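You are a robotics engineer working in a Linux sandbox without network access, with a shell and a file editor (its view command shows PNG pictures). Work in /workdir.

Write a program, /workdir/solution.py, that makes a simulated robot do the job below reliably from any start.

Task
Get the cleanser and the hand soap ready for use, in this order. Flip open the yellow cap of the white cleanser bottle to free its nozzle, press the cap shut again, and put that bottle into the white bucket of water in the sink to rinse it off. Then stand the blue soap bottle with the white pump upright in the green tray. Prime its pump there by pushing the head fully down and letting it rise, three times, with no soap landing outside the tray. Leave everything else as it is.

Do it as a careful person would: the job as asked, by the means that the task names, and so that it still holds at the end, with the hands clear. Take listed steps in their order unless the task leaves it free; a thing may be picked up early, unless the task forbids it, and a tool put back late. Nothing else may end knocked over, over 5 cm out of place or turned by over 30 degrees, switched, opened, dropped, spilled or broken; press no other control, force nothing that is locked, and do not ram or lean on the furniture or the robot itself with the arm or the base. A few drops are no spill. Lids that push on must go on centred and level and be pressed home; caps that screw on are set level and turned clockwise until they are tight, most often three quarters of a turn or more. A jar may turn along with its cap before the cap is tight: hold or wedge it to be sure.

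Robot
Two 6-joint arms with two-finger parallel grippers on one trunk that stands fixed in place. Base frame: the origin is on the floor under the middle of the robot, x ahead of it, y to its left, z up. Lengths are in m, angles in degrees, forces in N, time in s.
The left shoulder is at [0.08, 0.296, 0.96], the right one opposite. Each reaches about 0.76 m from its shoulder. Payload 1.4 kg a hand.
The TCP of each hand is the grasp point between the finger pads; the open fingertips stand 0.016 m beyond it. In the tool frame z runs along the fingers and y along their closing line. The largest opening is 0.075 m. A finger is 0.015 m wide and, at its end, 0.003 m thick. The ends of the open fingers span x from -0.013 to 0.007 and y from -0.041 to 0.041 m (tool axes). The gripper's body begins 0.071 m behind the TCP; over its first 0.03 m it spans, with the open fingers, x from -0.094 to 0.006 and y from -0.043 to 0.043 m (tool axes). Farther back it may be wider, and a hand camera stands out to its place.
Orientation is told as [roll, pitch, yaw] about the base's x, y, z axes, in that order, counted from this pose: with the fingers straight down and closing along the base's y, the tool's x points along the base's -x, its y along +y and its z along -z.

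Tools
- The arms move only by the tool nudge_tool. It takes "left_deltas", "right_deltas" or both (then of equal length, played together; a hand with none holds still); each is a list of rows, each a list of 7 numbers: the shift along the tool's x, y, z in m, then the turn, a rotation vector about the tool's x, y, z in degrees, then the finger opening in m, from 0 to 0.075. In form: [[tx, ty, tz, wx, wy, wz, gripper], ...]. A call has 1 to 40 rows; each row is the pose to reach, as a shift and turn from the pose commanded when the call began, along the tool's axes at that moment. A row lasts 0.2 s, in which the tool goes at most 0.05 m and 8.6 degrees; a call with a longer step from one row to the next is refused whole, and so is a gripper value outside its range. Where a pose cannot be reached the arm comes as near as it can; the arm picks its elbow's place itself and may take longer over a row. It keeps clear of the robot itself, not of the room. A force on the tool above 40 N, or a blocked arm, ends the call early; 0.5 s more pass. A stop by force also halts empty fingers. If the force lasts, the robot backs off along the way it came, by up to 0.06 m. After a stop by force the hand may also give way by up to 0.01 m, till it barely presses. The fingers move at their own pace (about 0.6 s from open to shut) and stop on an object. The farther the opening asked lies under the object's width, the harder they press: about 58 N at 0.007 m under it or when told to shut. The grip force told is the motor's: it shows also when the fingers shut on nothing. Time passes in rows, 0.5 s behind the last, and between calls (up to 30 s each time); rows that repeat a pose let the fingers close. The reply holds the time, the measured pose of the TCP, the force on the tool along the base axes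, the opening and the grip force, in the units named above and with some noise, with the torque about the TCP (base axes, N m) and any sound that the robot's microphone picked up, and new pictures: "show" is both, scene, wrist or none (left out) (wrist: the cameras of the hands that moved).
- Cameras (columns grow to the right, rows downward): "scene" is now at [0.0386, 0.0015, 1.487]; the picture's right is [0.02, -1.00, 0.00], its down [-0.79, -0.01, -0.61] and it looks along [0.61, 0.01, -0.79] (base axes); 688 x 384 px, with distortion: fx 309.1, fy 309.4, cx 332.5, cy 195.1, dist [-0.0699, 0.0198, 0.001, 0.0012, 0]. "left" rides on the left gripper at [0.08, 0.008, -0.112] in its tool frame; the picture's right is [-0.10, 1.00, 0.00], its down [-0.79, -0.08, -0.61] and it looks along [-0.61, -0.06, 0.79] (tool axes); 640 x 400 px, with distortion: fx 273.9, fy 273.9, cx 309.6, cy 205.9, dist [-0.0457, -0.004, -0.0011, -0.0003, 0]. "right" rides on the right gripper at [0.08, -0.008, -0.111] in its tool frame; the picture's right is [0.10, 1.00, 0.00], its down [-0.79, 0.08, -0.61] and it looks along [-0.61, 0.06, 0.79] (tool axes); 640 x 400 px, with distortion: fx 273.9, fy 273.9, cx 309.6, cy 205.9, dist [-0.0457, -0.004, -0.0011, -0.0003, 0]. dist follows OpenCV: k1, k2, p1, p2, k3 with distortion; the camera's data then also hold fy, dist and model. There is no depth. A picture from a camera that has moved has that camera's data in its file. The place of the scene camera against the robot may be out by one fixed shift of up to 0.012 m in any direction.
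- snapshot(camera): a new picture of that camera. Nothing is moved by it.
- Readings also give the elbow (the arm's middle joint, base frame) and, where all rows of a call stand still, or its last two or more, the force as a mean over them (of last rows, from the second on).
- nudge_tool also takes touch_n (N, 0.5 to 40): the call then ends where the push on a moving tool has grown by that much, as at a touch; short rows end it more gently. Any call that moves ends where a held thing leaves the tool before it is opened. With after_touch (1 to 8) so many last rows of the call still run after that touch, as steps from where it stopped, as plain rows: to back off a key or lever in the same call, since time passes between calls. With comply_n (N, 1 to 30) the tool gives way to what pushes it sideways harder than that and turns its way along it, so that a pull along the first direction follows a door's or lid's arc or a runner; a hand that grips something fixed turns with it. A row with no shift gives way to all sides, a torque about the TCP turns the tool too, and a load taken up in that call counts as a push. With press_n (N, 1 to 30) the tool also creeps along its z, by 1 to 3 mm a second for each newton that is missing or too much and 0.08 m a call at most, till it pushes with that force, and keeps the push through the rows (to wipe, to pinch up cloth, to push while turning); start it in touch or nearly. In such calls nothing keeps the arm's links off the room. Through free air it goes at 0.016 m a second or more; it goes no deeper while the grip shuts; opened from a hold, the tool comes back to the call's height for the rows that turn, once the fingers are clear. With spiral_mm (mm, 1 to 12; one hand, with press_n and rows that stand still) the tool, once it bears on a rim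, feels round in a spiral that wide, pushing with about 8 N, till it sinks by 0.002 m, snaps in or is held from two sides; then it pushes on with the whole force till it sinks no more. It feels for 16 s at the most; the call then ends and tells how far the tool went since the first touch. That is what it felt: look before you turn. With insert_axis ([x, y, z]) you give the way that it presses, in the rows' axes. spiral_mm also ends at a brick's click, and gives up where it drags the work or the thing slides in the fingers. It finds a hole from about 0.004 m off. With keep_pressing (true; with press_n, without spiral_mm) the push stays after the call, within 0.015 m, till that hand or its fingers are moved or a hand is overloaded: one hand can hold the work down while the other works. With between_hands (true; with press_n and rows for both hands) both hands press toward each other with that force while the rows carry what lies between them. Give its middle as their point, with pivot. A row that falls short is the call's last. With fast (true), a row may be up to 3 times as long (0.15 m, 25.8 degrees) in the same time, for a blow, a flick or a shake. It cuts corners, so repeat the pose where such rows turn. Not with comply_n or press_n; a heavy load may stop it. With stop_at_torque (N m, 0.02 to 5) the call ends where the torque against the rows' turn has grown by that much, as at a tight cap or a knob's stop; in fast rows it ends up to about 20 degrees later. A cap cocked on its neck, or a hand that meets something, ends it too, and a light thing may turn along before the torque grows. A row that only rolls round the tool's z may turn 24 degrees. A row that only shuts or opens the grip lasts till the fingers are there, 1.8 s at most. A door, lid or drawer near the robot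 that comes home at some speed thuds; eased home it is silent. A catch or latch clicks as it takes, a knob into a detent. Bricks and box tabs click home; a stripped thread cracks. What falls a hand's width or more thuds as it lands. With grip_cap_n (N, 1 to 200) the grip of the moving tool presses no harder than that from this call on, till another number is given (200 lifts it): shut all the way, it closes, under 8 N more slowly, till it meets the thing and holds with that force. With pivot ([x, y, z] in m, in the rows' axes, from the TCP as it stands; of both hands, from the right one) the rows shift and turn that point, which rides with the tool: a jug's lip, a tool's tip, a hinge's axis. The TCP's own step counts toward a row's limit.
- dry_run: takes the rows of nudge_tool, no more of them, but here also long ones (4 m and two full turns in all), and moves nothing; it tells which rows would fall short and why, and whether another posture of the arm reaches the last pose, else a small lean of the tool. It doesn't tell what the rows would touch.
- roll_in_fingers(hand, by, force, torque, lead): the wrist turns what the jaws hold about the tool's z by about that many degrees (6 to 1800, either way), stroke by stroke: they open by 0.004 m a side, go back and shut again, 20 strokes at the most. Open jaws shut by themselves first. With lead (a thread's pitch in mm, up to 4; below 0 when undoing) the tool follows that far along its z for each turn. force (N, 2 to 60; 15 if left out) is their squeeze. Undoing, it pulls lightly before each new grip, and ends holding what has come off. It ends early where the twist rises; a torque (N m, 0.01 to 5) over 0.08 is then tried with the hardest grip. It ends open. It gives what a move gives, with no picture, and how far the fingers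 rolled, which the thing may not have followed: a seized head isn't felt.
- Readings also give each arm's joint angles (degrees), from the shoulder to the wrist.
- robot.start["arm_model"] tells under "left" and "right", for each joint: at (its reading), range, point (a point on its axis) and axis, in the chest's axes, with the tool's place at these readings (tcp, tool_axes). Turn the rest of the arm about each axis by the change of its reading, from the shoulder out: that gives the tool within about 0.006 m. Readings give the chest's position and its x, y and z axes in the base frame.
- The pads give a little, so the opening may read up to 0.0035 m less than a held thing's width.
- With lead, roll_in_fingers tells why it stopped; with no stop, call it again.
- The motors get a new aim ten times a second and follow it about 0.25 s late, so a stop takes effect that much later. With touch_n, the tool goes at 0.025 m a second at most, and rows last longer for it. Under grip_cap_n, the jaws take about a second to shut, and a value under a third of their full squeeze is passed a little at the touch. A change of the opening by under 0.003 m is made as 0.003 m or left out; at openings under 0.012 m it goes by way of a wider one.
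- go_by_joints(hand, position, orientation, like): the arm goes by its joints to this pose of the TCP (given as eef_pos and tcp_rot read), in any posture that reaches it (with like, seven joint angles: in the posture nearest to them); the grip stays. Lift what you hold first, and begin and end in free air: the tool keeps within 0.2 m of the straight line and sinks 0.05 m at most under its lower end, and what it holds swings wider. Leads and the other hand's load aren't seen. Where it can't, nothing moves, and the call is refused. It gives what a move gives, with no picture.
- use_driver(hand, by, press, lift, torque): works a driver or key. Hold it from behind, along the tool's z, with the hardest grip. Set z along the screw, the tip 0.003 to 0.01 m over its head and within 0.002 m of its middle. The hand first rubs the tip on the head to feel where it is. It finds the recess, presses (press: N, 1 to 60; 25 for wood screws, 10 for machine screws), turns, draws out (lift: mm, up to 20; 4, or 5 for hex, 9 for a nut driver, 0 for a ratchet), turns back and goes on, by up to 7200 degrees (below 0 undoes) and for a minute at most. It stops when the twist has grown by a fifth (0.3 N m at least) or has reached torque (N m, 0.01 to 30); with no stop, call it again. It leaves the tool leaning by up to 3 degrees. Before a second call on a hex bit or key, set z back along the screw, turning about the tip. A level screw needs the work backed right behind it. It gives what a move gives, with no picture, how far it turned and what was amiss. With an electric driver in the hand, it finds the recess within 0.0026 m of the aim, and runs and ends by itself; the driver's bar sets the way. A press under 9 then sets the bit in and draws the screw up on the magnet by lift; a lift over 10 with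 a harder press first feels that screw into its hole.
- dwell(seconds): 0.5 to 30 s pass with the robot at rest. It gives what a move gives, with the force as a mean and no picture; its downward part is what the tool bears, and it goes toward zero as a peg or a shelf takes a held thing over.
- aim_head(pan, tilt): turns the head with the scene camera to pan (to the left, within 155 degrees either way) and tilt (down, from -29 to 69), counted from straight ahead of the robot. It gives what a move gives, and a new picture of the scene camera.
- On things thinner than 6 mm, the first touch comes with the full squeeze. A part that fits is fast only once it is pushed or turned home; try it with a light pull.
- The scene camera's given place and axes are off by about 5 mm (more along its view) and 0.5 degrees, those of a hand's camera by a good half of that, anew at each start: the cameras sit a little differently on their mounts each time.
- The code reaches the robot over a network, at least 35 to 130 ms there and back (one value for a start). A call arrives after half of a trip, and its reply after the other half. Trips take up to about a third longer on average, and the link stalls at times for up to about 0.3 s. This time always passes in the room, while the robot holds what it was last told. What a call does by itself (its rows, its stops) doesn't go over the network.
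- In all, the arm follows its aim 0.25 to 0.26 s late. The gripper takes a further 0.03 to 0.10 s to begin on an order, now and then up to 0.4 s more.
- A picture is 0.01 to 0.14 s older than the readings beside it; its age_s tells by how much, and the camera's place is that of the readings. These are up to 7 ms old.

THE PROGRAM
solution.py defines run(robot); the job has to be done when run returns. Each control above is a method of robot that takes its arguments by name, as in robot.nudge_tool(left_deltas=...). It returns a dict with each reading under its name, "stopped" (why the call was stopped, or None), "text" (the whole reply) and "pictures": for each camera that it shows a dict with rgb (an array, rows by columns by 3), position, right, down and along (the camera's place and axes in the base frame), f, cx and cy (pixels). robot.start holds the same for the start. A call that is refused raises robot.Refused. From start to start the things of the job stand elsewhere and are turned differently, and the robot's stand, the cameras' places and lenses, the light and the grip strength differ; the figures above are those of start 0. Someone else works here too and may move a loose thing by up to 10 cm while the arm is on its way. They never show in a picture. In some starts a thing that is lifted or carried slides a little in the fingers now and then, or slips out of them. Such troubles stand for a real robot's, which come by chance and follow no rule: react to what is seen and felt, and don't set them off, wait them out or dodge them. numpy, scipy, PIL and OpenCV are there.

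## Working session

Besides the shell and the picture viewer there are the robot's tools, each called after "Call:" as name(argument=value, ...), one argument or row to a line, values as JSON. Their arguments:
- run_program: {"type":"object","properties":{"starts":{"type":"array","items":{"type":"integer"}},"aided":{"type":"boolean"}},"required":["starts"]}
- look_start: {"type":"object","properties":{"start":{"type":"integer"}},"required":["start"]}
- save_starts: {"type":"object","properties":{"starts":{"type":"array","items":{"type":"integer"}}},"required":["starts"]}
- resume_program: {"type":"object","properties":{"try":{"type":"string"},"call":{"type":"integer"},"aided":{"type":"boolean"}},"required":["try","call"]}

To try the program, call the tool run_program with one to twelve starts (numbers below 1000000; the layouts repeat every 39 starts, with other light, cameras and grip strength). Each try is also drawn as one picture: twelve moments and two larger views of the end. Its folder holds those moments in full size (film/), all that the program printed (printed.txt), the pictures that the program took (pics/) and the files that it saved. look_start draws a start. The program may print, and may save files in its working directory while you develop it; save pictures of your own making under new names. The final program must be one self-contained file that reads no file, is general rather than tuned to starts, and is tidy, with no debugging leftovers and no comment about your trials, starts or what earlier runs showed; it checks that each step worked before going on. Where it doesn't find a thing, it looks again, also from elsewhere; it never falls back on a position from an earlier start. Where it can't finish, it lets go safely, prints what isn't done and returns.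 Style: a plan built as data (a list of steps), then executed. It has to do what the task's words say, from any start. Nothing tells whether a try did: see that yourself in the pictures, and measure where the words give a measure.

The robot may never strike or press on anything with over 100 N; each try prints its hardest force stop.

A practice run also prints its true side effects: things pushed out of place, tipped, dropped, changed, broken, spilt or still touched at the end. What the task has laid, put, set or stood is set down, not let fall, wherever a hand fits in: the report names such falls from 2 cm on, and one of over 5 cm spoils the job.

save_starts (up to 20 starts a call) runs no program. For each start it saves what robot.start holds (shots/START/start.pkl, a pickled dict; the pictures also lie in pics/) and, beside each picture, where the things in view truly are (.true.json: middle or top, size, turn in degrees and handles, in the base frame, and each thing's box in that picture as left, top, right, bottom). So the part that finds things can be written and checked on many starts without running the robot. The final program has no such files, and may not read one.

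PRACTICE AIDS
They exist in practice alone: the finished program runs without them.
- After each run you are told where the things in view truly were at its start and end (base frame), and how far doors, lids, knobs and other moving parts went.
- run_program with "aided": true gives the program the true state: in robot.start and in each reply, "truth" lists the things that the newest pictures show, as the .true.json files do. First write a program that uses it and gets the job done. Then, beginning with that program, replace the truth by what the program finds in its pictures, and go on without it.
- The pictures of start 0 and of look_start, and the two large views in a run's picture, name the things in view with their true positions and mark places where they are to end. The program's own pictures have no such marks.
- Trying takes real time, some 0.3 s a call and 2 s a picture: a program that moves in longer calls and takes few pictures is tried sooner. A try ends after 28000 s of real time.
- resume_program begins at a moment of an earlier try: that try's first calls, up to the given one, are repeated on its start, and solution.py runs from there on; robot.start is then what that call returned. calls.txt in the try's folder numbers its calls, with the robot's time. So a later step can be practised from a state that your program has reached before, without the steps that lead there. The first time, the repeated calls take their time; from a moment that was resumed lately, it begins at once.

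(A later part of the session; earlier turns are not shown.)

View /workdir/pics/m0.png

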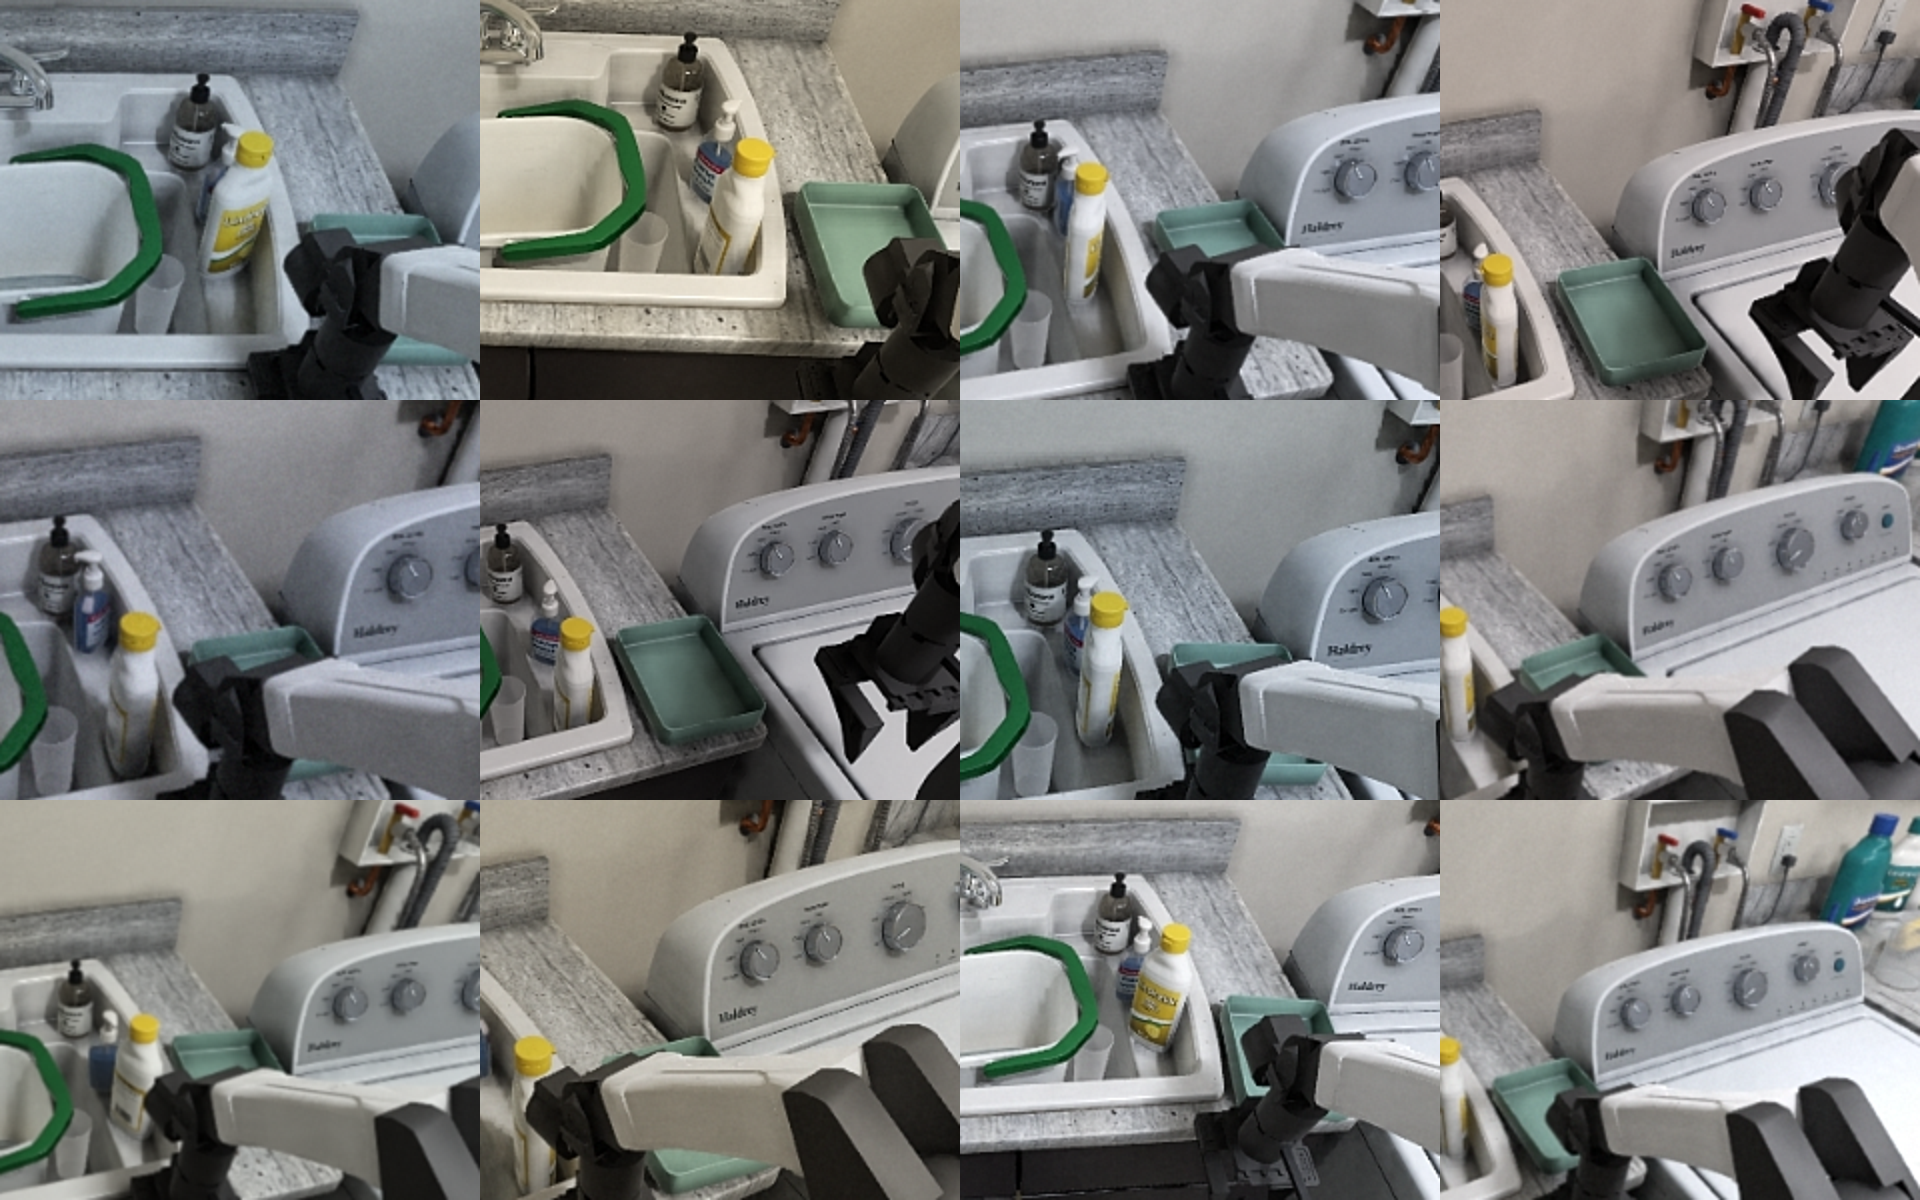

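```bash
cd /workdir; cat > tab2.py <<'E'
import json,pickle,numpy as np
for s in range(39):
    T={}
    for c in ['scene','left','right']:
        for t in json.load(open(f'shots/{s}/pics/000_{c}.true.json'))['things']: T[t['name']]=t
    d=pickle.load(open(f'shots/{s}/start.pkl','rb'))
    L=T['cream cleanser flip lid'];C=T['cream cleanser'];S=T['hand soap bottle'];P=T.get('hand soap pump')
    h=np.array(L['handles'][0])-C['centre']; p=np.array(L['pivot'])-C['centre']
    o='%2d Cyaw %5.0f tab dir %5.0f r %.3f piv dir %5.0f r %.3f'%(s,C['yaw'],np.degrees(np.arctan2(h[1],h[0])),np.hypot(*h[:2]),np.degrees(np.arctan2(p[1],p[0])),np.hypot(*p[:2]))
    if P:
        q=np.array(P['centre'])-S['centre']
        o+=' | Syaw %5.0f noz %5.0f r %.4f'%(S['yaw'],np.degrees(np.arctan2(q[1],q[0])),np.hypot(*q[:2]))
    H=T.get('bucket handle'); cup=T.get('tall plastic cup')
    print(o, H and H['handles'], cup and cup['centre'], d['left_eef_pos'], d['pictures']['scene']['f'],d['pictures']['left']['f'],d['pictures']['right']['f'], d['pictures']['scene']['rgb'].shape[:2])
E
python3 tab2.py; cat shots/1/pics/000_scene.true.json
```

```text
 0 Cyaw   -59 tab dir  -150 r 0.022 piv dir    30 r 0.020 | Syaw  -161 noz    34 r 0.0036 [[0.671, -0.095, 0.891]] [0.665, -0.132, 0.695] [0.2993, 0.2457, 0.8851] 309.1 273.9 273.9 (384, 688)
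 1 Cyaw    10 tab dir   -80 r 0.022 piv dir   101 r 0.020 | Syaw   119 noz   -45 r 0.0028 None None [0.397, 0.301, 0.8852] 326.7 273.9 273.9 (384, 688)
 2 Cyaw   -26 tab dir  -117 r 0.022 piv dir    63 r 0.020 | Syaw   -86 noz   124 r 0.0036 [[0.671, -0.095, 0.891]] [0.665, -0.132, 0.695] [0.299, 0.2452, 0.8846] 290.5 273.9 273.9 (384, 688)
 3 Cyaw   174 tab dir    85 r 0.022 piv dir   -96 r 0.020 | Syaw   136 noz   -18 r 0.0032 None None [0.3029, 0.3, 1.0323] 267.4 273.9 273.9 (384, 688)
 4 Cyaw    -1 tab dir   -90 r 0.022 piv dir    90 r 0.020 | Syaw  -132 noz    72 r 0.0032 [[0.671, -0.095, 0.891]] [0.665, -0.132, 0.695] [0.2995, 0.2434, 0.8847] 330.6 273.9 273.9 (384, 688)
 5 Cyaw    -3 tab dir   -93 r 0.022 piv dir    87 r 0.020 | Syaw   139 noz   -18 r 0.0032 None None [0.3062, 0.3002, 1.033] 262.3 273.9 273.9 (384, 688)
 6 Cyaw    -9 tab dir   -98 r 0.022 piv dir    81 r 0.020 | Syaw   100 noz   -72 r 0.0032 [[0.671, -0.095, 0.891]] [0.665, -0.132, 0.695] [0.2981, 0.2462, 0.8877] 319.0 273.9 273.9 (384, 688)
 7 Cyaw   -20 tab dir  -111 r 0.022 piv dir    70 r 0.020 | Syaw   101 noz   -56 r 0.0036 [[0.671, -0.145, 0.891]] [0.665, -0.182, 0.695] [0.2998, 0.2444, 0.8848] 281.9 273.9 273.9 (384, 688)
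 8 Cyaw    23 tab dir   -68 r 0.022 piv dir   114 r 0.020 | Syaw   -13 noz   180 r 0.0030 [[0.671, -0.145, 0.891]] [0.665, -0.182, 0.695] [0.3, 0.2457, 0.8853] 262.2 273.9 273.9 (384, 688)
 9 Cyaw   -14 tab dir  -103 r 0.022 piv dir    75 r 0.020 | Syaw   -79 noz   124 r 0.0036 [[0.671, -0.145, 0.891]] [0.665, -0.182, 0.695] [0.2981, 0.2501, 0.8875] 332.2 273.9 273.9 (384, 688)
10 Cyaw  -139 tab dir   129 r 0.022 piv dir   -49 r 0.020 | Syaw   172 noz    18 r 0.0032 None None [0.3069, 0.3023, 0.8847] 262.5 273.9 273.9 (384, 688)
11 Cyaw   -12 tab dir  -103 r 0.022 piv dir    79 r 0.020 | Syaw   101 noz   -72 r 0.0032 None None [0.3051, 0.2999, 0.8839] 259.4 273.9 273.9 (384, 688)
12 Cyaw    34 tab dir   -56 r 0.022 piv dir   123 r 0.020 | Syaw   132 noz   -34 r 0.0036 [[0.671, -0.095, 0.891]] [0.665, -0.132, 0.695] [0.3003, 0.2458, 0.8854] 279.7 273.9 273.9 (384, 688)
13 Cyaw  -158 tab dir   112 r 0.022 piv dir   -67 r 0.021 | Syaw   -86 noz   124 r 0.0036 None [0.665, -0.132, 0.695] [0.2997, 0.2447, 0.8848] 346.0 273.9 273.9 (384, 688)
14 Cyaw    20 tab dir   -69 r 0.022 piv dir   110 r 0.020 | Syaw   113 noz   -45 r 0.0028 [[0.671, -0.095, 0.891]] [0.665, -0.132, 0.695] [0.3004, 0.2448, 0.8853] 278.3 273.9 273.9 (384, 688)
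15 Cyaw    46 tab dir   -43 r 0.022 piv dir   135 r 0.020 | Syaw  -117 noz    72 r 0.0032 [[0.671, -0.095, 0.891]] [0.665, -0.132, 0.695] [0.3, 0.244, 0.8851] 318.4 273.9 273.9 (384, 688)
16 Cyaw     4 tab dir   -85 r 0.022 piv dir    93 r 0.020 | Syaw  -158 noz    34 r 0.0036 [[0.671, -0.095, 0.891]] [0.665, -0.132, 0.695] [0.2998, 0.2464, 0.8847] 250.0 273.9 273.9 (384, 688)
17 Cyaw   -11 tab dir  -100 r 0.022 piv dir    79 r 0.020 | Syaw    -7 noz  -162 r 0.0032 [[0.671, -0.095, 0.891]] [0.665, -0.132, 0.695] [0.2996, 0.2461, 0.8846] 328.1 273.9 273.9 (384, 688)
18 Cyaw    -1 tab dir   -90 r 0.022 piv dir    90 r 0.020 | Syaw    99 noz   -72 r 0.0032 [[0.721, -0.145, 0.891]] None [0.308, 0.3001, 0.8847] 255.2 273.9 273.9 (384, 688)
19 Cyaw    -8 tab dir   -98 r 0.022 piv dir    81 r 0.020 | Syaw     6 noz  -162 r 0.0032 None None [0.3066, 0.3012, 0.8859] 270.1 273.9 273.9 (384, 688)
20 Cyaw     9 tab dir   -80 r 0.022 piv dir    99 r 0.020 | Syaw   138 noz   -18 r 0.0032 None None [0.3082, 0.3024, 0.8853] 274.9 273.9 273.9 (384, 688)
21 Cyaw  -155 tab dir   114 r 0.022 piv dir   -63 r 0.020 | Syaw   -11 noz   180 r 0.0030 [[0.671, -0.145, 0.891]] [0.665, -0.182, 0.695] [0.2983, 0.2464, 0.8854] 267.6 273.9 273.9 (384, 688)
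22 Cyaw    20 tab dir   -69 r 0.022 piv dir   110 r 0.020 | Syaw    -6 noz  -162 r 0.0032 [[0.638, 0.29, 0.891]] [0.665, -0.132, 0.695] [0.2997, 0.246, 0.8845] 274.6 273.9 273.9 (384, 688)
23 Cyaw     3 tab dir   -87 r 0.022 piv dir    93 r 0.020 | Syaw   173 noz    18 r 0.0032 [[0.671, -0.145, 0.891]] [0.665, -0.182, 0.695] [0.3, 0.2457, 0.8848] 256.2 273.9 273.9 (384, 688)
24 Cyaw   -93 tab dir   177 r 0.022 piv dir    -3 r 0.020 | Syaw   143 noz   -18 r 0.0032 None None [0.3059, 0.2978, 1.0327] 333.6 273.9 273.9 (384, 688)
25 Cyaw    30 tab dir   -60 r 0.022 piv dir   119 r 0.021 | Syaw   -53 noz   146 r 0.0036 [[0.671, -0.145, 0.891]] [0.665, -0.182, 0.695] [0.2993, 0.2468, 0.8848] 264.4 273.9 273.9 (384, 688)
26 Cyaw  -173 tab dir    98 r 0.022 piv dir   -84 r 0.020 | Syaw  -179 noz    18 r 0.0032 [[0.671, -0.095, 0.891]] [0.665, -0.132, 0.695] [0.2994, 0.2457, 0.8841] 342.9 273.9 273.9 (384, 688)
27 Cyaw    17 tab dir   -74 r 0.022 piv dir   108 r 0.020 | Syaw  -127 noz    72 r 0.0032 [[0.671, -0.145, 0.891]] [0.665, -0.182, 0.695] [0.2999, 0.2467, 0.8852] 275.4 273.9 273.9 (384, 688)
28 Cyaw  -158 tab dir   112 r 0.022 piv dir   -70 r 0.020 | Syaw   -16 noz   180 r 0.0030 [[0.671, -0.095, 0.891]] [0.665, -0.132, 0.695] [0.2996, 0.2465, 0.8855] 271.2 273.9 273.9 (384, 688)
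29 Cyaw   173 tab dir    82 r 0.022 piv dir   -99 r 0.020 | Syaw   -87 noz   108 r 0.0032 [[0.671, -0.145, 0.891]] [0.665, -0.182, 0.695] [0.2963, 0.2467, 0.8881] 318.6 273.9 273.9 (384, 688)
30 Cyaw  -166 tab dir   103 r 0.022 piv dir   -75 r 0.020 | Syaw   107 noz   -45 r 0.0028 [[0.632, 0.287, 0.891]] [0.665, -0.132, 0.695] [0.2993, 0.2461, 0.8852] 314.9 273.9 273.9 (384, 688)
31 Cyaw   -28 tab dir  -118 r 0.021 piv dir    63 r 0.020 | Syaw   -86 noz   124 r 0.0036 [[0.671, -0.095, 0.891]] [0.665, -0.132, 0.695] [0.2975, 0.2465, 0.8893] 260.8 273.9 273.9 (384, 688)
32 Cyaw   167 tab dir    77 r 0.022 piv dir  -105 r 0.020 | Syaw  -179 noz    18 r 0.0032 [[0.671, -0.095, 0.891]] [0.665, -0.132, 0.695] [0.2979, 0.2447, 0.885] 308.4 273.9 273.9 (384, 688)
33 Cyaw    22 tab dir   -68 r 0.022 piv dir   113 r 0.021 | Syaw    96 noz   -72 r 0.0032 [[0.671, -0.095, 0.891]] [0.665, -0.132, 0.695] [0.2987, 0.2463, 0.8868] 254.9 273.9 273.9 (384, 688)
34 Cyaw   149 tab dir    60 r 0.022 piv dir  -120 r 0.020 | Syaw    68 noz   -90 r 0.0030 [[0.407, -0.003, 0.891]] None [0.3061, 0.301, 1.0338] 331.3 273.9 273.9 (384, 688)
35 Cyaw    43 tab dir   -47 r 0.022 piv dir   133 r 0.021 | Syaw   -15 noz   180 r 0.0030 [[0.671, -0.095, 0.891]] [0.665, -0.132, 0.695] [0.2985, 0.242, 0.8881] 283.4 273.9 273.9 (384, 688)
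36 Cyaw    64 tab dir   -27 r 0.022 piv dir   153 r 0.020 | Syaw    -2 noz  -162 r 0.0032 None None [0.311, 0.301, 1.0325] 262.7 273.9 273.9 (384, 688)
37 Cyaw     5 tab dir   -85 r 0.022 piv dir    96 r 0.020 | Syaw    14 noz  -146 r 0.0036 [[0.671, -0.095, 0.891]] [0.665, -0.132, 0.695] [0.2985, 0.2456, 0.884] 285.5 273.9 273.9 (384, 688)
38 Cyaw    12 tab dir   -80 r 0.022 piv dir   101 r 0.020 | Syaw   -86 noz   124 r 0.0036 [[0.671, -0.095, 0.891]] [0.665, -0.132, 0.695] [0.299, 0.246, 0.8846] 328.6 273.9 273.9 (384, 688)
{"time_s": 0.0, "things": [{"name": "cream cleanser flip lid", "centre": [0.613, -0.207, 1.038], "handles": [[0.617, -0.229, 1.035]], "moves": "turns", "axis": [-0.98, -0.18, 0.0], "pivot": [0.609, -0.187, 1.035], "now": -0.0, "shut_open": [0.0, 150.0], "box": [427, 109, 448, 124]}, {"name": "cream cleanser", "centre": [0.613, -0.207, 0.931], "size": [0.08, 0.046, 0.205], "yaw": 10.0, "tilt": 0, "foot_top_z": [0.828, 1.033], "box": [407, 117, 445, 178]}, {"name": "bucket", "centre": [0.753, 0.079, 0.751], "size": [0.379, 0.256, 0.258], "yaw": -84.0, "tilt": 0, "foot_top_z": [0.622, 0.88], "box": [243, 98, 373, 176]}, {"name": "hand soap bottle", "centre": [0.78, -0.218, 0.894], "size": [0.04, 0.066, 0.132], "yaw": 119.0, "tilt": 0, "foot_top_z": [0.828, 0.96], "box": [405, 99, 428, 143]}, {"name": "hand soap pump", "centre": [0.782, -0.22, 0.976], "handles": [[0.78, -0.218, 0.985]], "moves": "slides", "axis": [0.0, 0.0, -1.0], "now": -0.0, "shut_open": [0.0, 0.009], "box": [420, 90, 431, 101]}, {"name": "peg tray", "centre": [0.571, -0.371, 0.934], "size": [0.2, 0.15, 0.04], "yaw": -179.0, "tilt": 0, "foot_top_z": [0.914, 0.954], "box": [456, 131, 534, 205]}, {"name": "measuring cup", "centre": [0.827, 0.412, 0.957], "size": [0.073, 0.045, 0.086],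 "yaw": -63.0, "tilt": 0, "foot_top_z": [0.914, 1.0], "box": [175, 65, 212, 102]}]}
```

```bash
cd /workdir; python3 -c "
from PIL import Image
W=Image.new('RGB',(2*1032,2*576))
for i,s in enumerate([13,22,34,24]):
    im=Image.open(f'shots/{s}/pics/000_scene.png').resize((1032,576),Image.BICUBIC)
    W.paste(im,(i%2*1032,i//2*576))
W.save('pics/a.png')
"
```

```text
(no output)
```

View /workdir/pics/a.png

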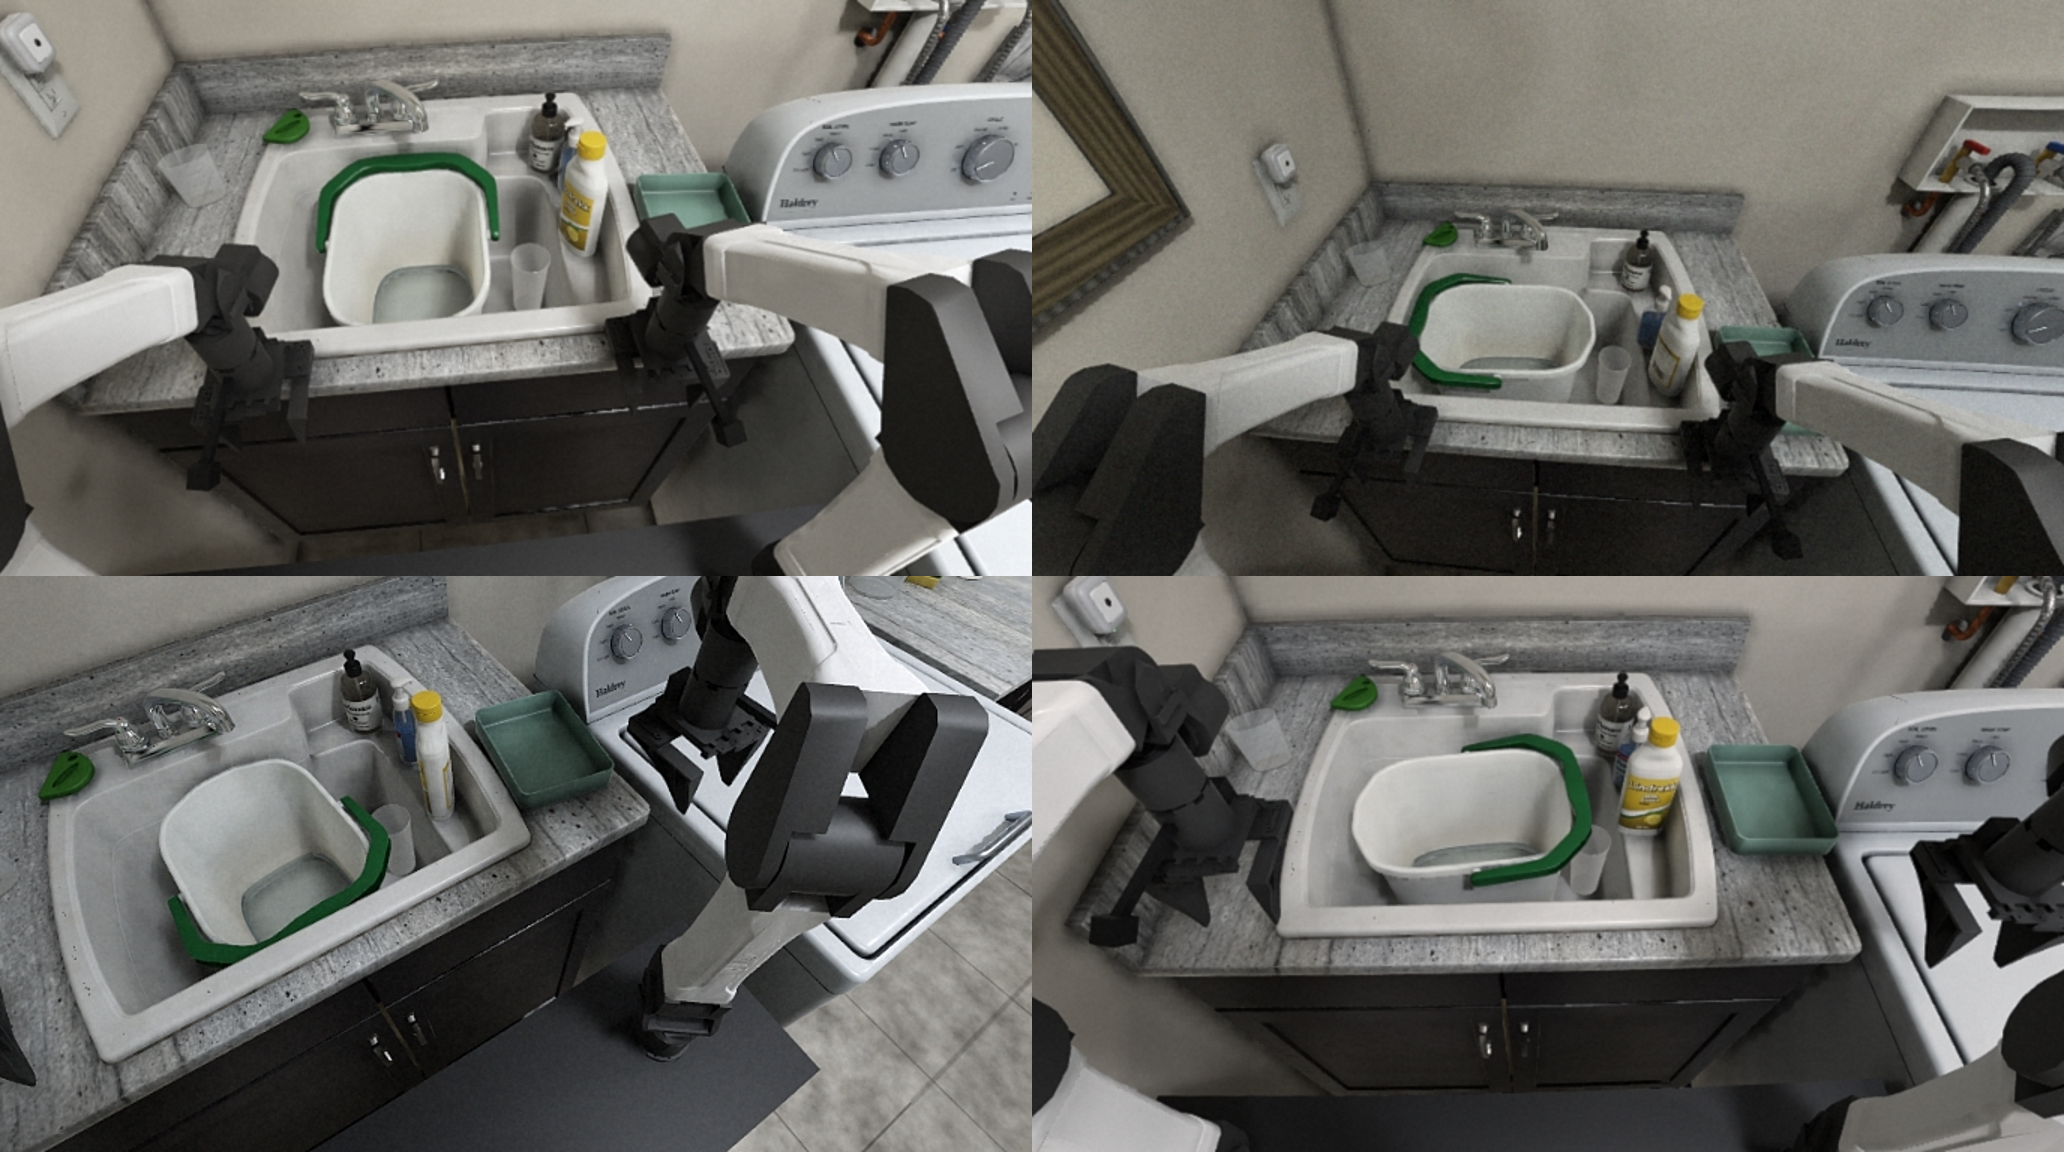

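```bash
mkdir -p /workdir/dev; cd /workdir; cat > dev/kin.py <<'E'
import numpy as np
from scipy.spatial.transform import Rotation as Rot
DOWN=np.diag([-1.,1.,-1.])
def rot_of(rpy): return Rot.from_euler('xyz',rpy,degrees=True).as_matrix()@DOWN
def rpy_of(R): return Rot.from_matrix(R@DOWN).as_euler('xyz',degrees=True)
def rv(v): return Rot.from_rotvec(np.asarray(v,float),degrees=True).as_matrix()
def aim(heading,dip,roll=0):
    return rv([0,0,heading])@rv([0,dip-90,0])@DOWN@rv([0,0,roll])
J=[0,1,3,4,5,6]
def rod(a,t):
    K=np.array([[0,-a[2],a[1]],[a[2],0,-a[0]],[-a[1],a[0],0]])
    return np.eye(3)+np.sin(t)*K+(1-np.cos(t))*K@K
class Kin:
    def __init__(s,m,chest):
        s.at=np.array(m['at'])[J]; s.rng=np.array(m['range'])[J]
        s.pt=np.array(m['point'])[J]+chest; s.ax=np.array(m['axis'])[J]; s.ax/=np.linalg.norm(s.ax,axis=1)[:,None]
        s.tcp=np.array(m['tcp'])+chest; s.R=np.array(m['tool_axes']).T
    def fk(s,q,full=False):
        R=np.eye(3);t=np.zeros(3);P=[];A=[]
        for i in range(6):
            P.append(R@s.pt[i]+t);A.append(R@s.ax[i])
            r=rod(s.ax[i],np.radians(q[i]-s.at[i]))
            t=R@(s.pt[i]-r@s.pt[i])+t;R=R@r
        if full: return R@s.tcp+t,R@s.R,np.array(P),np.array(A)
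        return R@s.tcp+t,R@s.R
    def ik(s,p,R,q0=None,n=60):
        q=np.array(s.at if q0 is None else q0,float)
        for _ in range(n):
            pp,RR,P,A=s.fk(q,True)
            e=np.r_[p-pp,0.2*Rot.from_matrix(R@RR.T).as_rotvec()]
            if np.linalg.norm(e)<1e-4:break
            Jm=np.vstack([np.cross(A,pp-P).T,0.2*A.T])
            d=np.degrees(Jm.T@np.linalg.solve(Jm@Jm.T+1e-4*np.eye(6),e))
            d*=min(1,20/np.abs(d).max())
            q=np.clip(q+d,s.rng[:,0],s.rng[:,1])
        return q,np.linalg.norm(e)
E
cat > dev/r1.py <<'E'
import pickle,sys; sys.path.insert(0,'dev')
from kin import *
np.set_printoptions(precision=3,suppress=True,linewidth=200)
d=pickle.load(open('shots/0/start.pkl','rb'))
K={h:Kin(d['arm_model'][h],np.array(d['chest position'])) for h in['left','right']}
print(rot_of(d['right_tcp_rot']),K['right'].R)
print(K['right'].fk([0,0,90,0,90,0],True))
def show(h,p,head=None,roll=0):
    s=K[h].pt[0]; 
    hd=np.degrees(np.arctan2(p[1]-s[1],p[0]-s[0])) if head is None else head
    ok=[]
    for dip in range(-20,100,5):
        q,e=K[h].ik(np.array(p),aim(hd,dip,roll))
        if e<1e-3: ok.append((dip,q))
    print(h,p,'head %.0f'%hd,[o[0] for o in ok], ok and ok[0][1].round(),ok and ok[-1][1].round())
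for p in [(0.5,-.2,1.0),(0.58,-.2,1.0),(0.67,-.2,1.0),(0.64,-.2,.94),(.75,-.2,.94),(.78,-.2,.94),(.81,-.2,.94),(.47,-.36,1.03),(.6,-.36,1.03),(.47,-.36,1.08),(.6,-.36,1.08),(.65,.08,.83),(.75,.08,.83),(.65,.03,.78),(.65,.03,.7)]: show('right',p)
for p in [(.65,.08,.83),(.75,.08,.83),(.58,.03,.83),(.65,.08,.78),(.65,.08,.7),(.45,0,1.1),(.5,0,1.15),(.55,0.05,1.05)]: show('left',p)
E
python3 dev/r1.py
```

```text
[[-1.     0.     0.007]
 [ 0.     1.    -0.005]
 [-0.007 -0.005 -1.   ]] [[-1.     0.001  0.008]
 [ 0.001  1.    -0.006]
 [-0.008 -0.006 -1.   ]]
(array([ 0.565, -0.3  ,  1.24 ]), array([[ 0., -0.,  1.],
       [-0.,  1.,  0.],
       [-1.,  0.,  0.]]), array([[ 0.06 , -0.3  ,  0.919],
       [ 0.08 , -0.3  ,  0.96 ],
       [ 0.08 , -0.3  ,  1.224],
       [ 0.325, -0.3  ,  1.284],
       [ 0.399, -0.3  ,  1.323],
       [ 0.434, -0.3  ,  1.284]]), array([[ 0.,  0.,  1.],
       [-0.,  1.,  0.],
       [-0.,  1.,  0.],
       [-0.,  1.,  0.],
       [ 0.,  0., -1.],
       [ 1.,  0.,  0.]]))
right (0.5, -0.2, 1.0) head 13 [-10, -5, 0, 5, 10, 15, 20, 25, 30, 35, 40, 45, 50, 55, 60, 65, 70, 75] [ 13.  12. 150. -83.  90.   0.] [13. 41. 43. 81. 90. -0.]
right (0.58, -0.2, 1.0) head 11 [-15, -10, -5, 0, 5, 10, 15, 20, 25, 30, 35, 40, 45, 50, 55, 60] [ 11.  29. 132. -85.  90.   0.] [11. 46. 37. 67. 90. -0.]
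right (0.67, -0.2, 1.0) head 9 [-20, -15, -10, -5, 0, 5, 10, 15, 20, 25, 30, 35, 40] [  9.  45. 106. -81.  90.   0.] [ 9. 48. 45. 38. 90. -0.]
right (0.64, -0.2, 0.94) head 10 [-15, -10, -5, 0, 5, 10, 15, 20, 25, 30, 35, 40, 45, 50, 55] [ 10.  48. 115. -88.  90.   0.] [10. 57. 33. 55. 90. -0.]
right (0.75, -0.2, 0.94) head 8 [-20, -15, -10, -5, 0, 5, 10, 15, 20, 25, 30] [  8.  67.  77. -74.  90.   0.] [ 8. 66. 31. 23. 90. -0.]
right (0.78, -0.2, 0.94) head 8 [-20, -15, -10, -5, 0, 5, 10, 15, 20] [  8.  74.  63. -66.  90.   0.] [ 8. 68. 36.  7. 90. -0.]
right (0.81, -0.2, 0.94) head 8 [-20, -15, -10, -5, 0, 5, 10] [  8.  83.  43. -56.  90.   0.] [ 8. 75. 29. -4. 90.  0.]
right (0.47, -0.36, 1.03) head -8 [-15, -10, -5, 0, 5, 10, 15, 20, 25, 30, 35, 40, 45, 50, 55, 60, 65, 70, 75] [ -8.   3. 158. -86.  90.   0.] [-8. 32. 52. 82. 90. -0.]
right (0.6, -0.36, 1.03) head -6 [-20, -15, -10, -5, 0, 5, 10, 15, 20, 25, 30, 35, 40, 45, 50, 55] [ -6.  29. 127. -87.  90.   0.] [-6. 49. 27. 69. 90. -0.]
right (0.47, -0.36, 1.08) head -8 [-20, -15, -10, -5, 0, 5, 10, 15, 20, 25, 30, 35, 40, 45, 50, 55, 60, 65] [ -8.  -4. 155. -81.  90.   0.] [-8. 24. 52. 79. 90. -0.]
right (0.6, -0.36, 1.08) head -6 [-20, -15, -10, -5, 0, 5, 10, 15, 20, 25, 30, 35, 40, 45] [ -6.  21. 125. -75.  90.   0.] [-6. 36. 42. 57. 90. -0.]
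right (0.65, 0.08, 0.83) head 33 [-20, -15, -10, -5, 0, 5, 10, 15, 20, 25, 30, 35] [ 33.  88.  61. -79.  90.   0.] [33. 78. 28. 19. 90. -0.]
right (0.75, 0.08, 0.83) head 29 [] [] []
right (0.65, 0.03, 0.78) head 29 [-20, -15, -10, -5, 0, 5, 10, 15, 20, 25, 30, 35, 40] [ 29.  94.  63. -87.  90.   0.] [29. 75. 42. 13. 90. -0.]
right (0.65, 0.03, 0.7) head 29 [-15, -10, -5, 0, 5, 10, 15, 20, 25, 30, 35, 40] [ 29. 109.  44. -78.  90.   0.] [29. 87. 37.  6. 90. -0.]
left (0.65, 0.08, 0.83) head -20 [-10, -5, 0, 5, 10, 15, 20, 25, 30, 35, 40, 45, 50, 55] [ 20.  69.  97. -86.  90.   0.] [20. 78. 18. 50. 90. -0.]
left (0.75, 0.08, 0.83) head -18 [-20, -15, -10, -5, 0, 5, 10, 15, 20, 25] [ 18.  94.  48. -71.  90.   0.] [18. 77. 38.  0. 90. -0.]
left (0.58, 0.03, 0.83) head -27 [-5, 0, 5, 10, 15, 20, 25, 30, 35, 40, 45, 50, 55, 60, 65] [ 27.  61. 111. -87.  90.   0.] [27. 74. 21. 59. 90. -0.]
left (0.65, 0.08, 0.78) head -20 [-5, 0, 5, 10, 15, 20, 25, 30, 35, 40, 45, 50, 55] [ 20.  75.  93. -83.  90.   0.] [20. 76. 32. 36. 90. -0.]
left (0.65, 0.08, 0.7) head -20 [-5, 0, 5, 10, 15, 20, 25, 30, 35, 40, 45, 50, 55] [ 20.  91.  78. -85.  90.   0.] [20. 85. 33. 27. 90. -0.]
left (0.45, 0, 1.1) head -38 [-20, -15, -10, -5, 0, 5, 10, 15, 20, 25, 30, 35, 40, 45, 50] [ 38.   8. 136. -74.  90.   0.] [38. 30. 45. 65. 90. -0.]
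left (0.5, 0, 1.15) head -34 [-20, -15, -10, -5, 0, 5, 10, 15, 20, 25, 30, 35] [ 34.  10. 120. -60.  90.   0.] [34. 28. 44. 53. 90. -0.]
left (0.55, 0.05, 1.05) head -27 [-20, -15, -10, -5, 0, 5, 10, 15, 20, 25, 30, 35, 40, 45, 50] [ 27.  27. 125. -81.  90.   0.] [27. 44. 33. 63. 90. -0.]
```

```bash
cd /workdir; cat > dev/lib0.py <<'E'
import numpy as np, pickle, os
from kin import *
np.set_printoptions(precision=4,suppress=True,linewidth=200)
class Bot:
    def __init__(s,robot):
        s.r=robot; s.last=robot.start; s.log=[]
        s.grip={h:0.075 for h in('left','right')}
        if 'arm_model' in robot.start:
            s.K={h:Kin(robot.start['arm_model'][h],np.array(robot.start['chest position'])) for h in('left','right')}
        s.T={}
        s.note(robot.start)
    def note(s,r):
        if 'left_eef_pos' in r: s.last=r
        for t in r.get('truth',[]) or []: s.T[t['name']]=t
        return r
    def pose(s,h): return np.array(s.last[h+'_eef_pos']),rot_of(s.last[h+'_tcp_rot'])
    def rows(s,h,p,R,g,n):
        p0,R0=s.pose(h)
        d=R0.T@(np.array(p)-p0); w=Rot.from_matrix(R0.T@R).as_rotvec(degrees=True)
        return [[*map(float,d*k/n),*map(float,w*k/n),g] for k in range(1,n+1)]
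    def move(s,h,p=None,R=None,g=None,step=0.03,**kw):
        p0,R0=s.pose(h)
        p=p0 if p is None else np.array(p); R=R0 if R is None else R
        if g is not None: s.grip[h]=g
        n=int(min(40,max(1,np.ceil(np.linalg.norm(p-p0)/step),np.ceil(np.degrees(Rot.from_matrix(R0.T@R).magnitude())/6))))
        r=s.note(s.r.nudge_tool(**{h+'_deltas':s.rows(h,p,R,s.grip[h],n)},**kw))
        p1,R1=s.pose(h)
        print('move',h,p,'err',(p1-p)*1000,Rot.from_matrix(R1@R.T).as_rotvec(degrees=True).round(1),'F',r[h+'_wrist_force'],'w',r[h+'_grip_width'],r['stopped'])
        return r
    def snap(s,c,tag=''):
        r=s.note(s.r.snapshot(camera=c))
        s.log.append(dict(tag=tag,cam=c,pic=r['pictures'][c],truth=r.get('truth'),state={k:v for k,v in s.last.items() if k!='pictures'}))
        return r['pictures'][c]
    def save(s): pickle.dump(s.log,open('log.pkl','wb'))
E
cat > solution.py <<'E'
import sys,os; sys.path.insert(0,'/workdir/dev')
from lib0 import *
def run(robot):
    b=Bot(robot); print(os.getcwd(), type(robot.start.get('truth')))
    b.move('right',[0.28,-0.36,1.08],aim(0,70))
    r=b.move('left',[0.30,0.2,1.08],aim(0,70))
    print(r['text']); print(r.keys())
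    r=robot.aim_head(pan=-10,tilt=50); b.note(r)
    r=robot.snapshot(camera='scene'); print(r.keys(),r['text'])
    b.snap('scene')
    c=np.array(b.T['cream cleanser flip lid']['centre'])
    b.move('right',c+[-0.15,-0.02,0.06],aim(10,55)); b.snap('right')
    b.move('right',c+[-0.05,-0.01,0.03],aim(10,50)); b.snap('right')
    b.move('right',c+[-0.05,-0.01,0.03],aim(10,50))
    b.move('right',c+[0,0,-0.02],aim(10,40)); b.snap('right');b.snap('scene')
    b.move('left',[0.5,-0.02,1.1],aim(-80,40));b.snap('left')
    b.move('right',c+[-0.15,-0.02,0.06],aim(0,0)); b.snap('left');b.snap('scene')
    b.move('right',c+[-0.15,-0.02,0.06],aim(0,0,90),g=0.03); b.snap('left');b.snap('right')
    b.move('right',c+[-0.15,-0.02,0.06],aim(0,0,0),g=0.0); b.snap('right')
    b.move('right',c+[-0.15,-0.02,0.06],aim(0,0,-90),g=0.0); b.snap('left')
    b.save()
E
```

```text
(no output)
```

Call:
run_program(
  starts=[0],
  aided=true,
)

```text
start 0: the program ran to its end; ended at 28 s after 25 calls; force stops 0; side effects: none; picture: runs/004_start0/film.png
truly, at the start (base frame, m): cream cleanser flip lid middle [0.622, -0.207, 1.038], turned to -0.0 degrees (shut 0.0, open 150.0); cream cleanser middle [0.622, -0.207, 0.931], turned -59.0 degrees; bucket middle [0.653, 0.079, 0.751], turned -84.0 degrees; hand soap bottle middle [0.724, -0.214, 0.894], turned -161.0 degrees; hand soap pump middle [0.727, -0.212, 0.976], slid to -0.0 (shut 0.0, open 0.009); peg tray middle [0.5, -0.365, 0.934], turned 0.0 degrees; bucket handle middle [0.667, -0.056, 0.886], turned to -0.0 degrees (shut 0.0, open 164.0); tall plastic cup middle [0.665, -0.132, 0.695], turned -90.0 degrees; soil level dial middle [0.581, -0.554, 1.024], turned to 76.0 degrees (shut 0.0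, open 114.0)
truly, at the end (base frame, m): cream cleanser flip lid middle [0.622, -0.207, 1.038], turned to -0.0 degrees (shut 0.0, open 150.0); cream cleanser middle [0.622, -0.207, 0.931], turned -59.0 degrees; bucket middle [0.653, 0.079, 0.751], turned -84.0 degrees; hand soap bottle middle [0.724, -0.214, 0.894], turned -161.0 degrees; hand soap pump middle [0.727, -0.212, 0.976], slid to -0.0 (shut 0.0, open 0.009); peg tray middle [0.5, -0.365, 0.934], turned 0.0 degrees; bucket handle middle [0.667, -0.056, 0.886], turned to -0.0 degrees (shut 0.0, open 164.0); soil level dial middle [0.581, -0.554, 1.024], turned to 76.0 degrees (shut 0.0, open 114.0); swivel spout middle [0.814, 0.088, 1.019], turned to 35.5 degrees (shut -35.0, open 60.0); castile soap pump middle [0.846, -0.183, 0.98], slid to -0.0 (shut 0.0, open 0.009); cold tap handle middle [0.877, 0.075, 0.969], turned to 0.0 degrees (shut 0.0, open 80.0); castile soap bottle middle [0.851, -0.184, 0.897], turned -90.0 degrees
truly, parts that move: cream cleanser flip lid turns from 0 (shut) to 150 (open) degrees: -0 at the start, -0 to -0 on the way, -0 at the end; hand soap pump slides from 0 (shut) to 9 (open) mm: -0 at the start, -0 to -0 on the way, -0 at the end; bucket handle turns from 0 (shut) to 164 (open) degrees: -0 at the start, -0 to -0 on the way, -0 at the end; soil level dial turns from 0 (shut) to 114 (open) degrees: 76 at the start, 76 to 76 on the way, 76 at the end; wash temperature dial turns from 0 (shut) to 114 (open) degrees: 76 at the start, 76 to 76 on the way, 76 at the end; castile soap pump slides from 0 (shut) to 9 (open) mm: -0 at the start, -0 to -0 on the way, -0 at the end; swivel spout turns from -35 (shut) to 60 (open) degrees: 35.5 at the start, 35.5 to 35.5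 on the way, 35.5 at the end; cold tap handle turns from 0 (shut) to 80 (open) degrees: 0 at the start, 0 to 0 on the way, 0 at the end
/workdir/runs/004_start0 <class 'list'>
move right [ 0.28 -0.36  1.08] err [ 2.4  0.1 -3.4] [-0.3  0.6 -0.3] F [-0.4, 1.4, -3.9] w 0.075 None
move left [0.3  0.2  1.08] err [ 0.7 -0.5 -2.3] [-0.1  0.4 -0.3] F [-2.1, 2.1, -3.4] w 0.075 None
time_s: 4.2
left_eef_pos: [0.3007, 0.1995, 1.0777]
left_tcp_rot: [-0.1, -19.6, -0.3]
left_wrist_force: [-2.1, 2.1, -3.4]
left_torque: [-0.07, -0.05, -0.07]
left_grip_width: 0.075
left_grasp_force: 0.1
left_joint angles: [23.8, -6.2, 0.0, 87.3, 80.8, 97.5, 22.2]
left_elbow: [0.052, 0.3029, 1.222]
right_eef_pos: [0.2824, -0.36, 1.0767]
right_tcp_rot: [-0.3, -19.4, -0.2]
right_wrist_force: [0.4, 2.0, -2.2]
right_torque: [-0.04, -0.05, -0.05]
right_grip_width: 0.075
right_grasp_force: 0.0
right_joint angles: [-15.8, -12.8, 0.0, 93.0, 80.9, 85.2, -14.7]
right_elbow: [0.023, -0.2899, 1.217]
left joints allow a turn about the tool's z of: [150.0, -100.0]
chest position: [0.0001, -0.0001, 0.96]
chest axes: [[1.0, 0.0, 0.0], [0.0, 1.0, 0.0], [0.0, 0.0, 1.0]]
head pan, tilt: [1.0, 52.1]
dict_keys(['stopped', 'text', 'time_s', 'left_eef_pos', 'left_tcp_rot', 'left_wrist_force', 'left_torque', 'left_grip_width', 'left_grasp_force', 'left_joint angles', 'left_elbow', 'right_eef_pos', 'right_tcp_rot', 'right_wrist_force', 'right_torque', 'right_grip_width', 'right_grasp_force', 'right_joint angles', 'right_elbow', "left joints allow a turn about the tool's z of", 'chest position', 'chest axes', 'head pan, tilt', 'truth', 'pictures'])
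dict_keys(['stopped', 'text', 'taken', 'truth', 'pictures']) taken
move right [ 0.472 -0.227  1.098] err [-6.3 -1.2  6.3] [ 0.4 -0.2  0.4] F [-5.9, -2.1, -4.9] w 0.075 None
move right [ 0.572 -0.217  1.068] err [1.5 3.6 1.9] [ 0.1 -0.3  0. ] F [-11.2, -2.2, -6.7] w 0.075 None
move right [ 0.572 -0.217  1.068] err [ 1.7  1.  -5.3] [-0.1  0.4 -0.2] F [5.2, 0.4, 2.6] w 0.075 None
move right [ 0.622 -0.207  1.018] err [ 0.5 -1.4 -2.4] [-0.1  0.4  0. ] F [1.0, 0.3, 0.3] w 0.075 None
move left [ 0.5  -0.02  1.1 ] err [-17.1  21.2   8.7] [1.4 0.3 7. ] F [-2.8, 1.8, -0.3] w 0.075 None
move right [ 0.472 -0.227  1.098] err [-0.6 -2.1  2.4] [ 0.3 -0.4  0.5] F [1.7, -1.5, 2.6] w 0.075 None
move right [ 0.472 -0.227  1.098] err [-1.4  1.8  4.4] [-0.5 -0.7 -0.4] F [-0.6, 1.8, 3.7] w 0.03 None
move right [ 0.472 -0.227  1.098] err [-0.8 -1.1 -3.7] [0.6 0.3 0.3] F [-2.8, -1.7, -2.2] w 0.0 None
move right [ 0.472 -0.227  1.098] err [1.8 0.3 3.5] [-0.  -0.2 -0.1] F [0.5, -0.5, 2.7] w 0.0 None
```

```bash
cd /workdir; ls runs/004_start0 runs/004_start0/pics runs/004_start0/film; cat runs/004_start0/calls.txt | cut -c1-200 | head -8; cat > dev/mont.py <<'E'
import sys,pickle
from PIL import Image,ImageDraw
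def mont(ims,out,cols=3,labels=None):
    w=max(i.size[0] for i in ims);h=max(i.size[1] for i in ims)
    W=Image.new('RGB',(cols*w,((len(ims)+cols-1)//cols)*h))
    for k,i in enumerate(ims):
        W.paste(i,(k%cols*w,k//cols*h)); ImageDraw.Draw(W).text((k%cols*w+3,k//cols*h+3),str(labels[k] if labels else k),fill=(255,0,0))
    W.save(out)
if __name__=='__main__':
    L=pickle.load(open(sys.argv[1]+'/log.pkl','rb'))
    idx=[int(a) for a in sys.argv[2:]] or range(len(L))
    mont([Image.fromarray(L[i]['pic']['rgb']).rotate(0 if L[i]['cam']=='scene' else 180) for i in idx],'pics/a.png',3 if len(idx)>4 else 2,[f"{i} {L[i]['cam']} {L[i]['tag']}" for i in idx])
E
python3 dev/mont.py runs/004_start0
```

```text
runs/004_start0:
calls.txt
film
film.png
log.pkl
pics
printed.txt
solution.py

runs/004_start0/film:
00_0s.png
01_5s.png
02_5s.png
03_5s.png
04_6s.png
05_11s.png
06_11s.png
07_17s.png
08_17s.png
09_17s.png
10_24s.png
11_28s.png

runs/004_start0/pics:
000_left.json
000_left.png
000_right.json
000_right.png
000_scene.json
000_scene.png
003_scene.json
003_scene.png
004_scene.json
004_scene.png
005_scene.json
005_scene.png
007_right.json
007_right.png
009_right.json
009_right.png
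013_right.json
013_right.png
014_scene.json
014_scene.png
016_left.json
016_left.png
019_left.json
019_left.png
020_scene.json
020_scene.png
022_left.json
022_left.png
023_right.json
023_right.png
026_right.json
026_right.png
028_left.json
028_left.png
1 2.2 s nudge_tool
2 4.2 s nudge_tool
3 5.4 s aim_head
4 5.5 s snapshot
5 5.5 s snapshot
6 7.7 s nudge_tool
7 7.8 s snapshot
8 9.3 s nudge_tool
```

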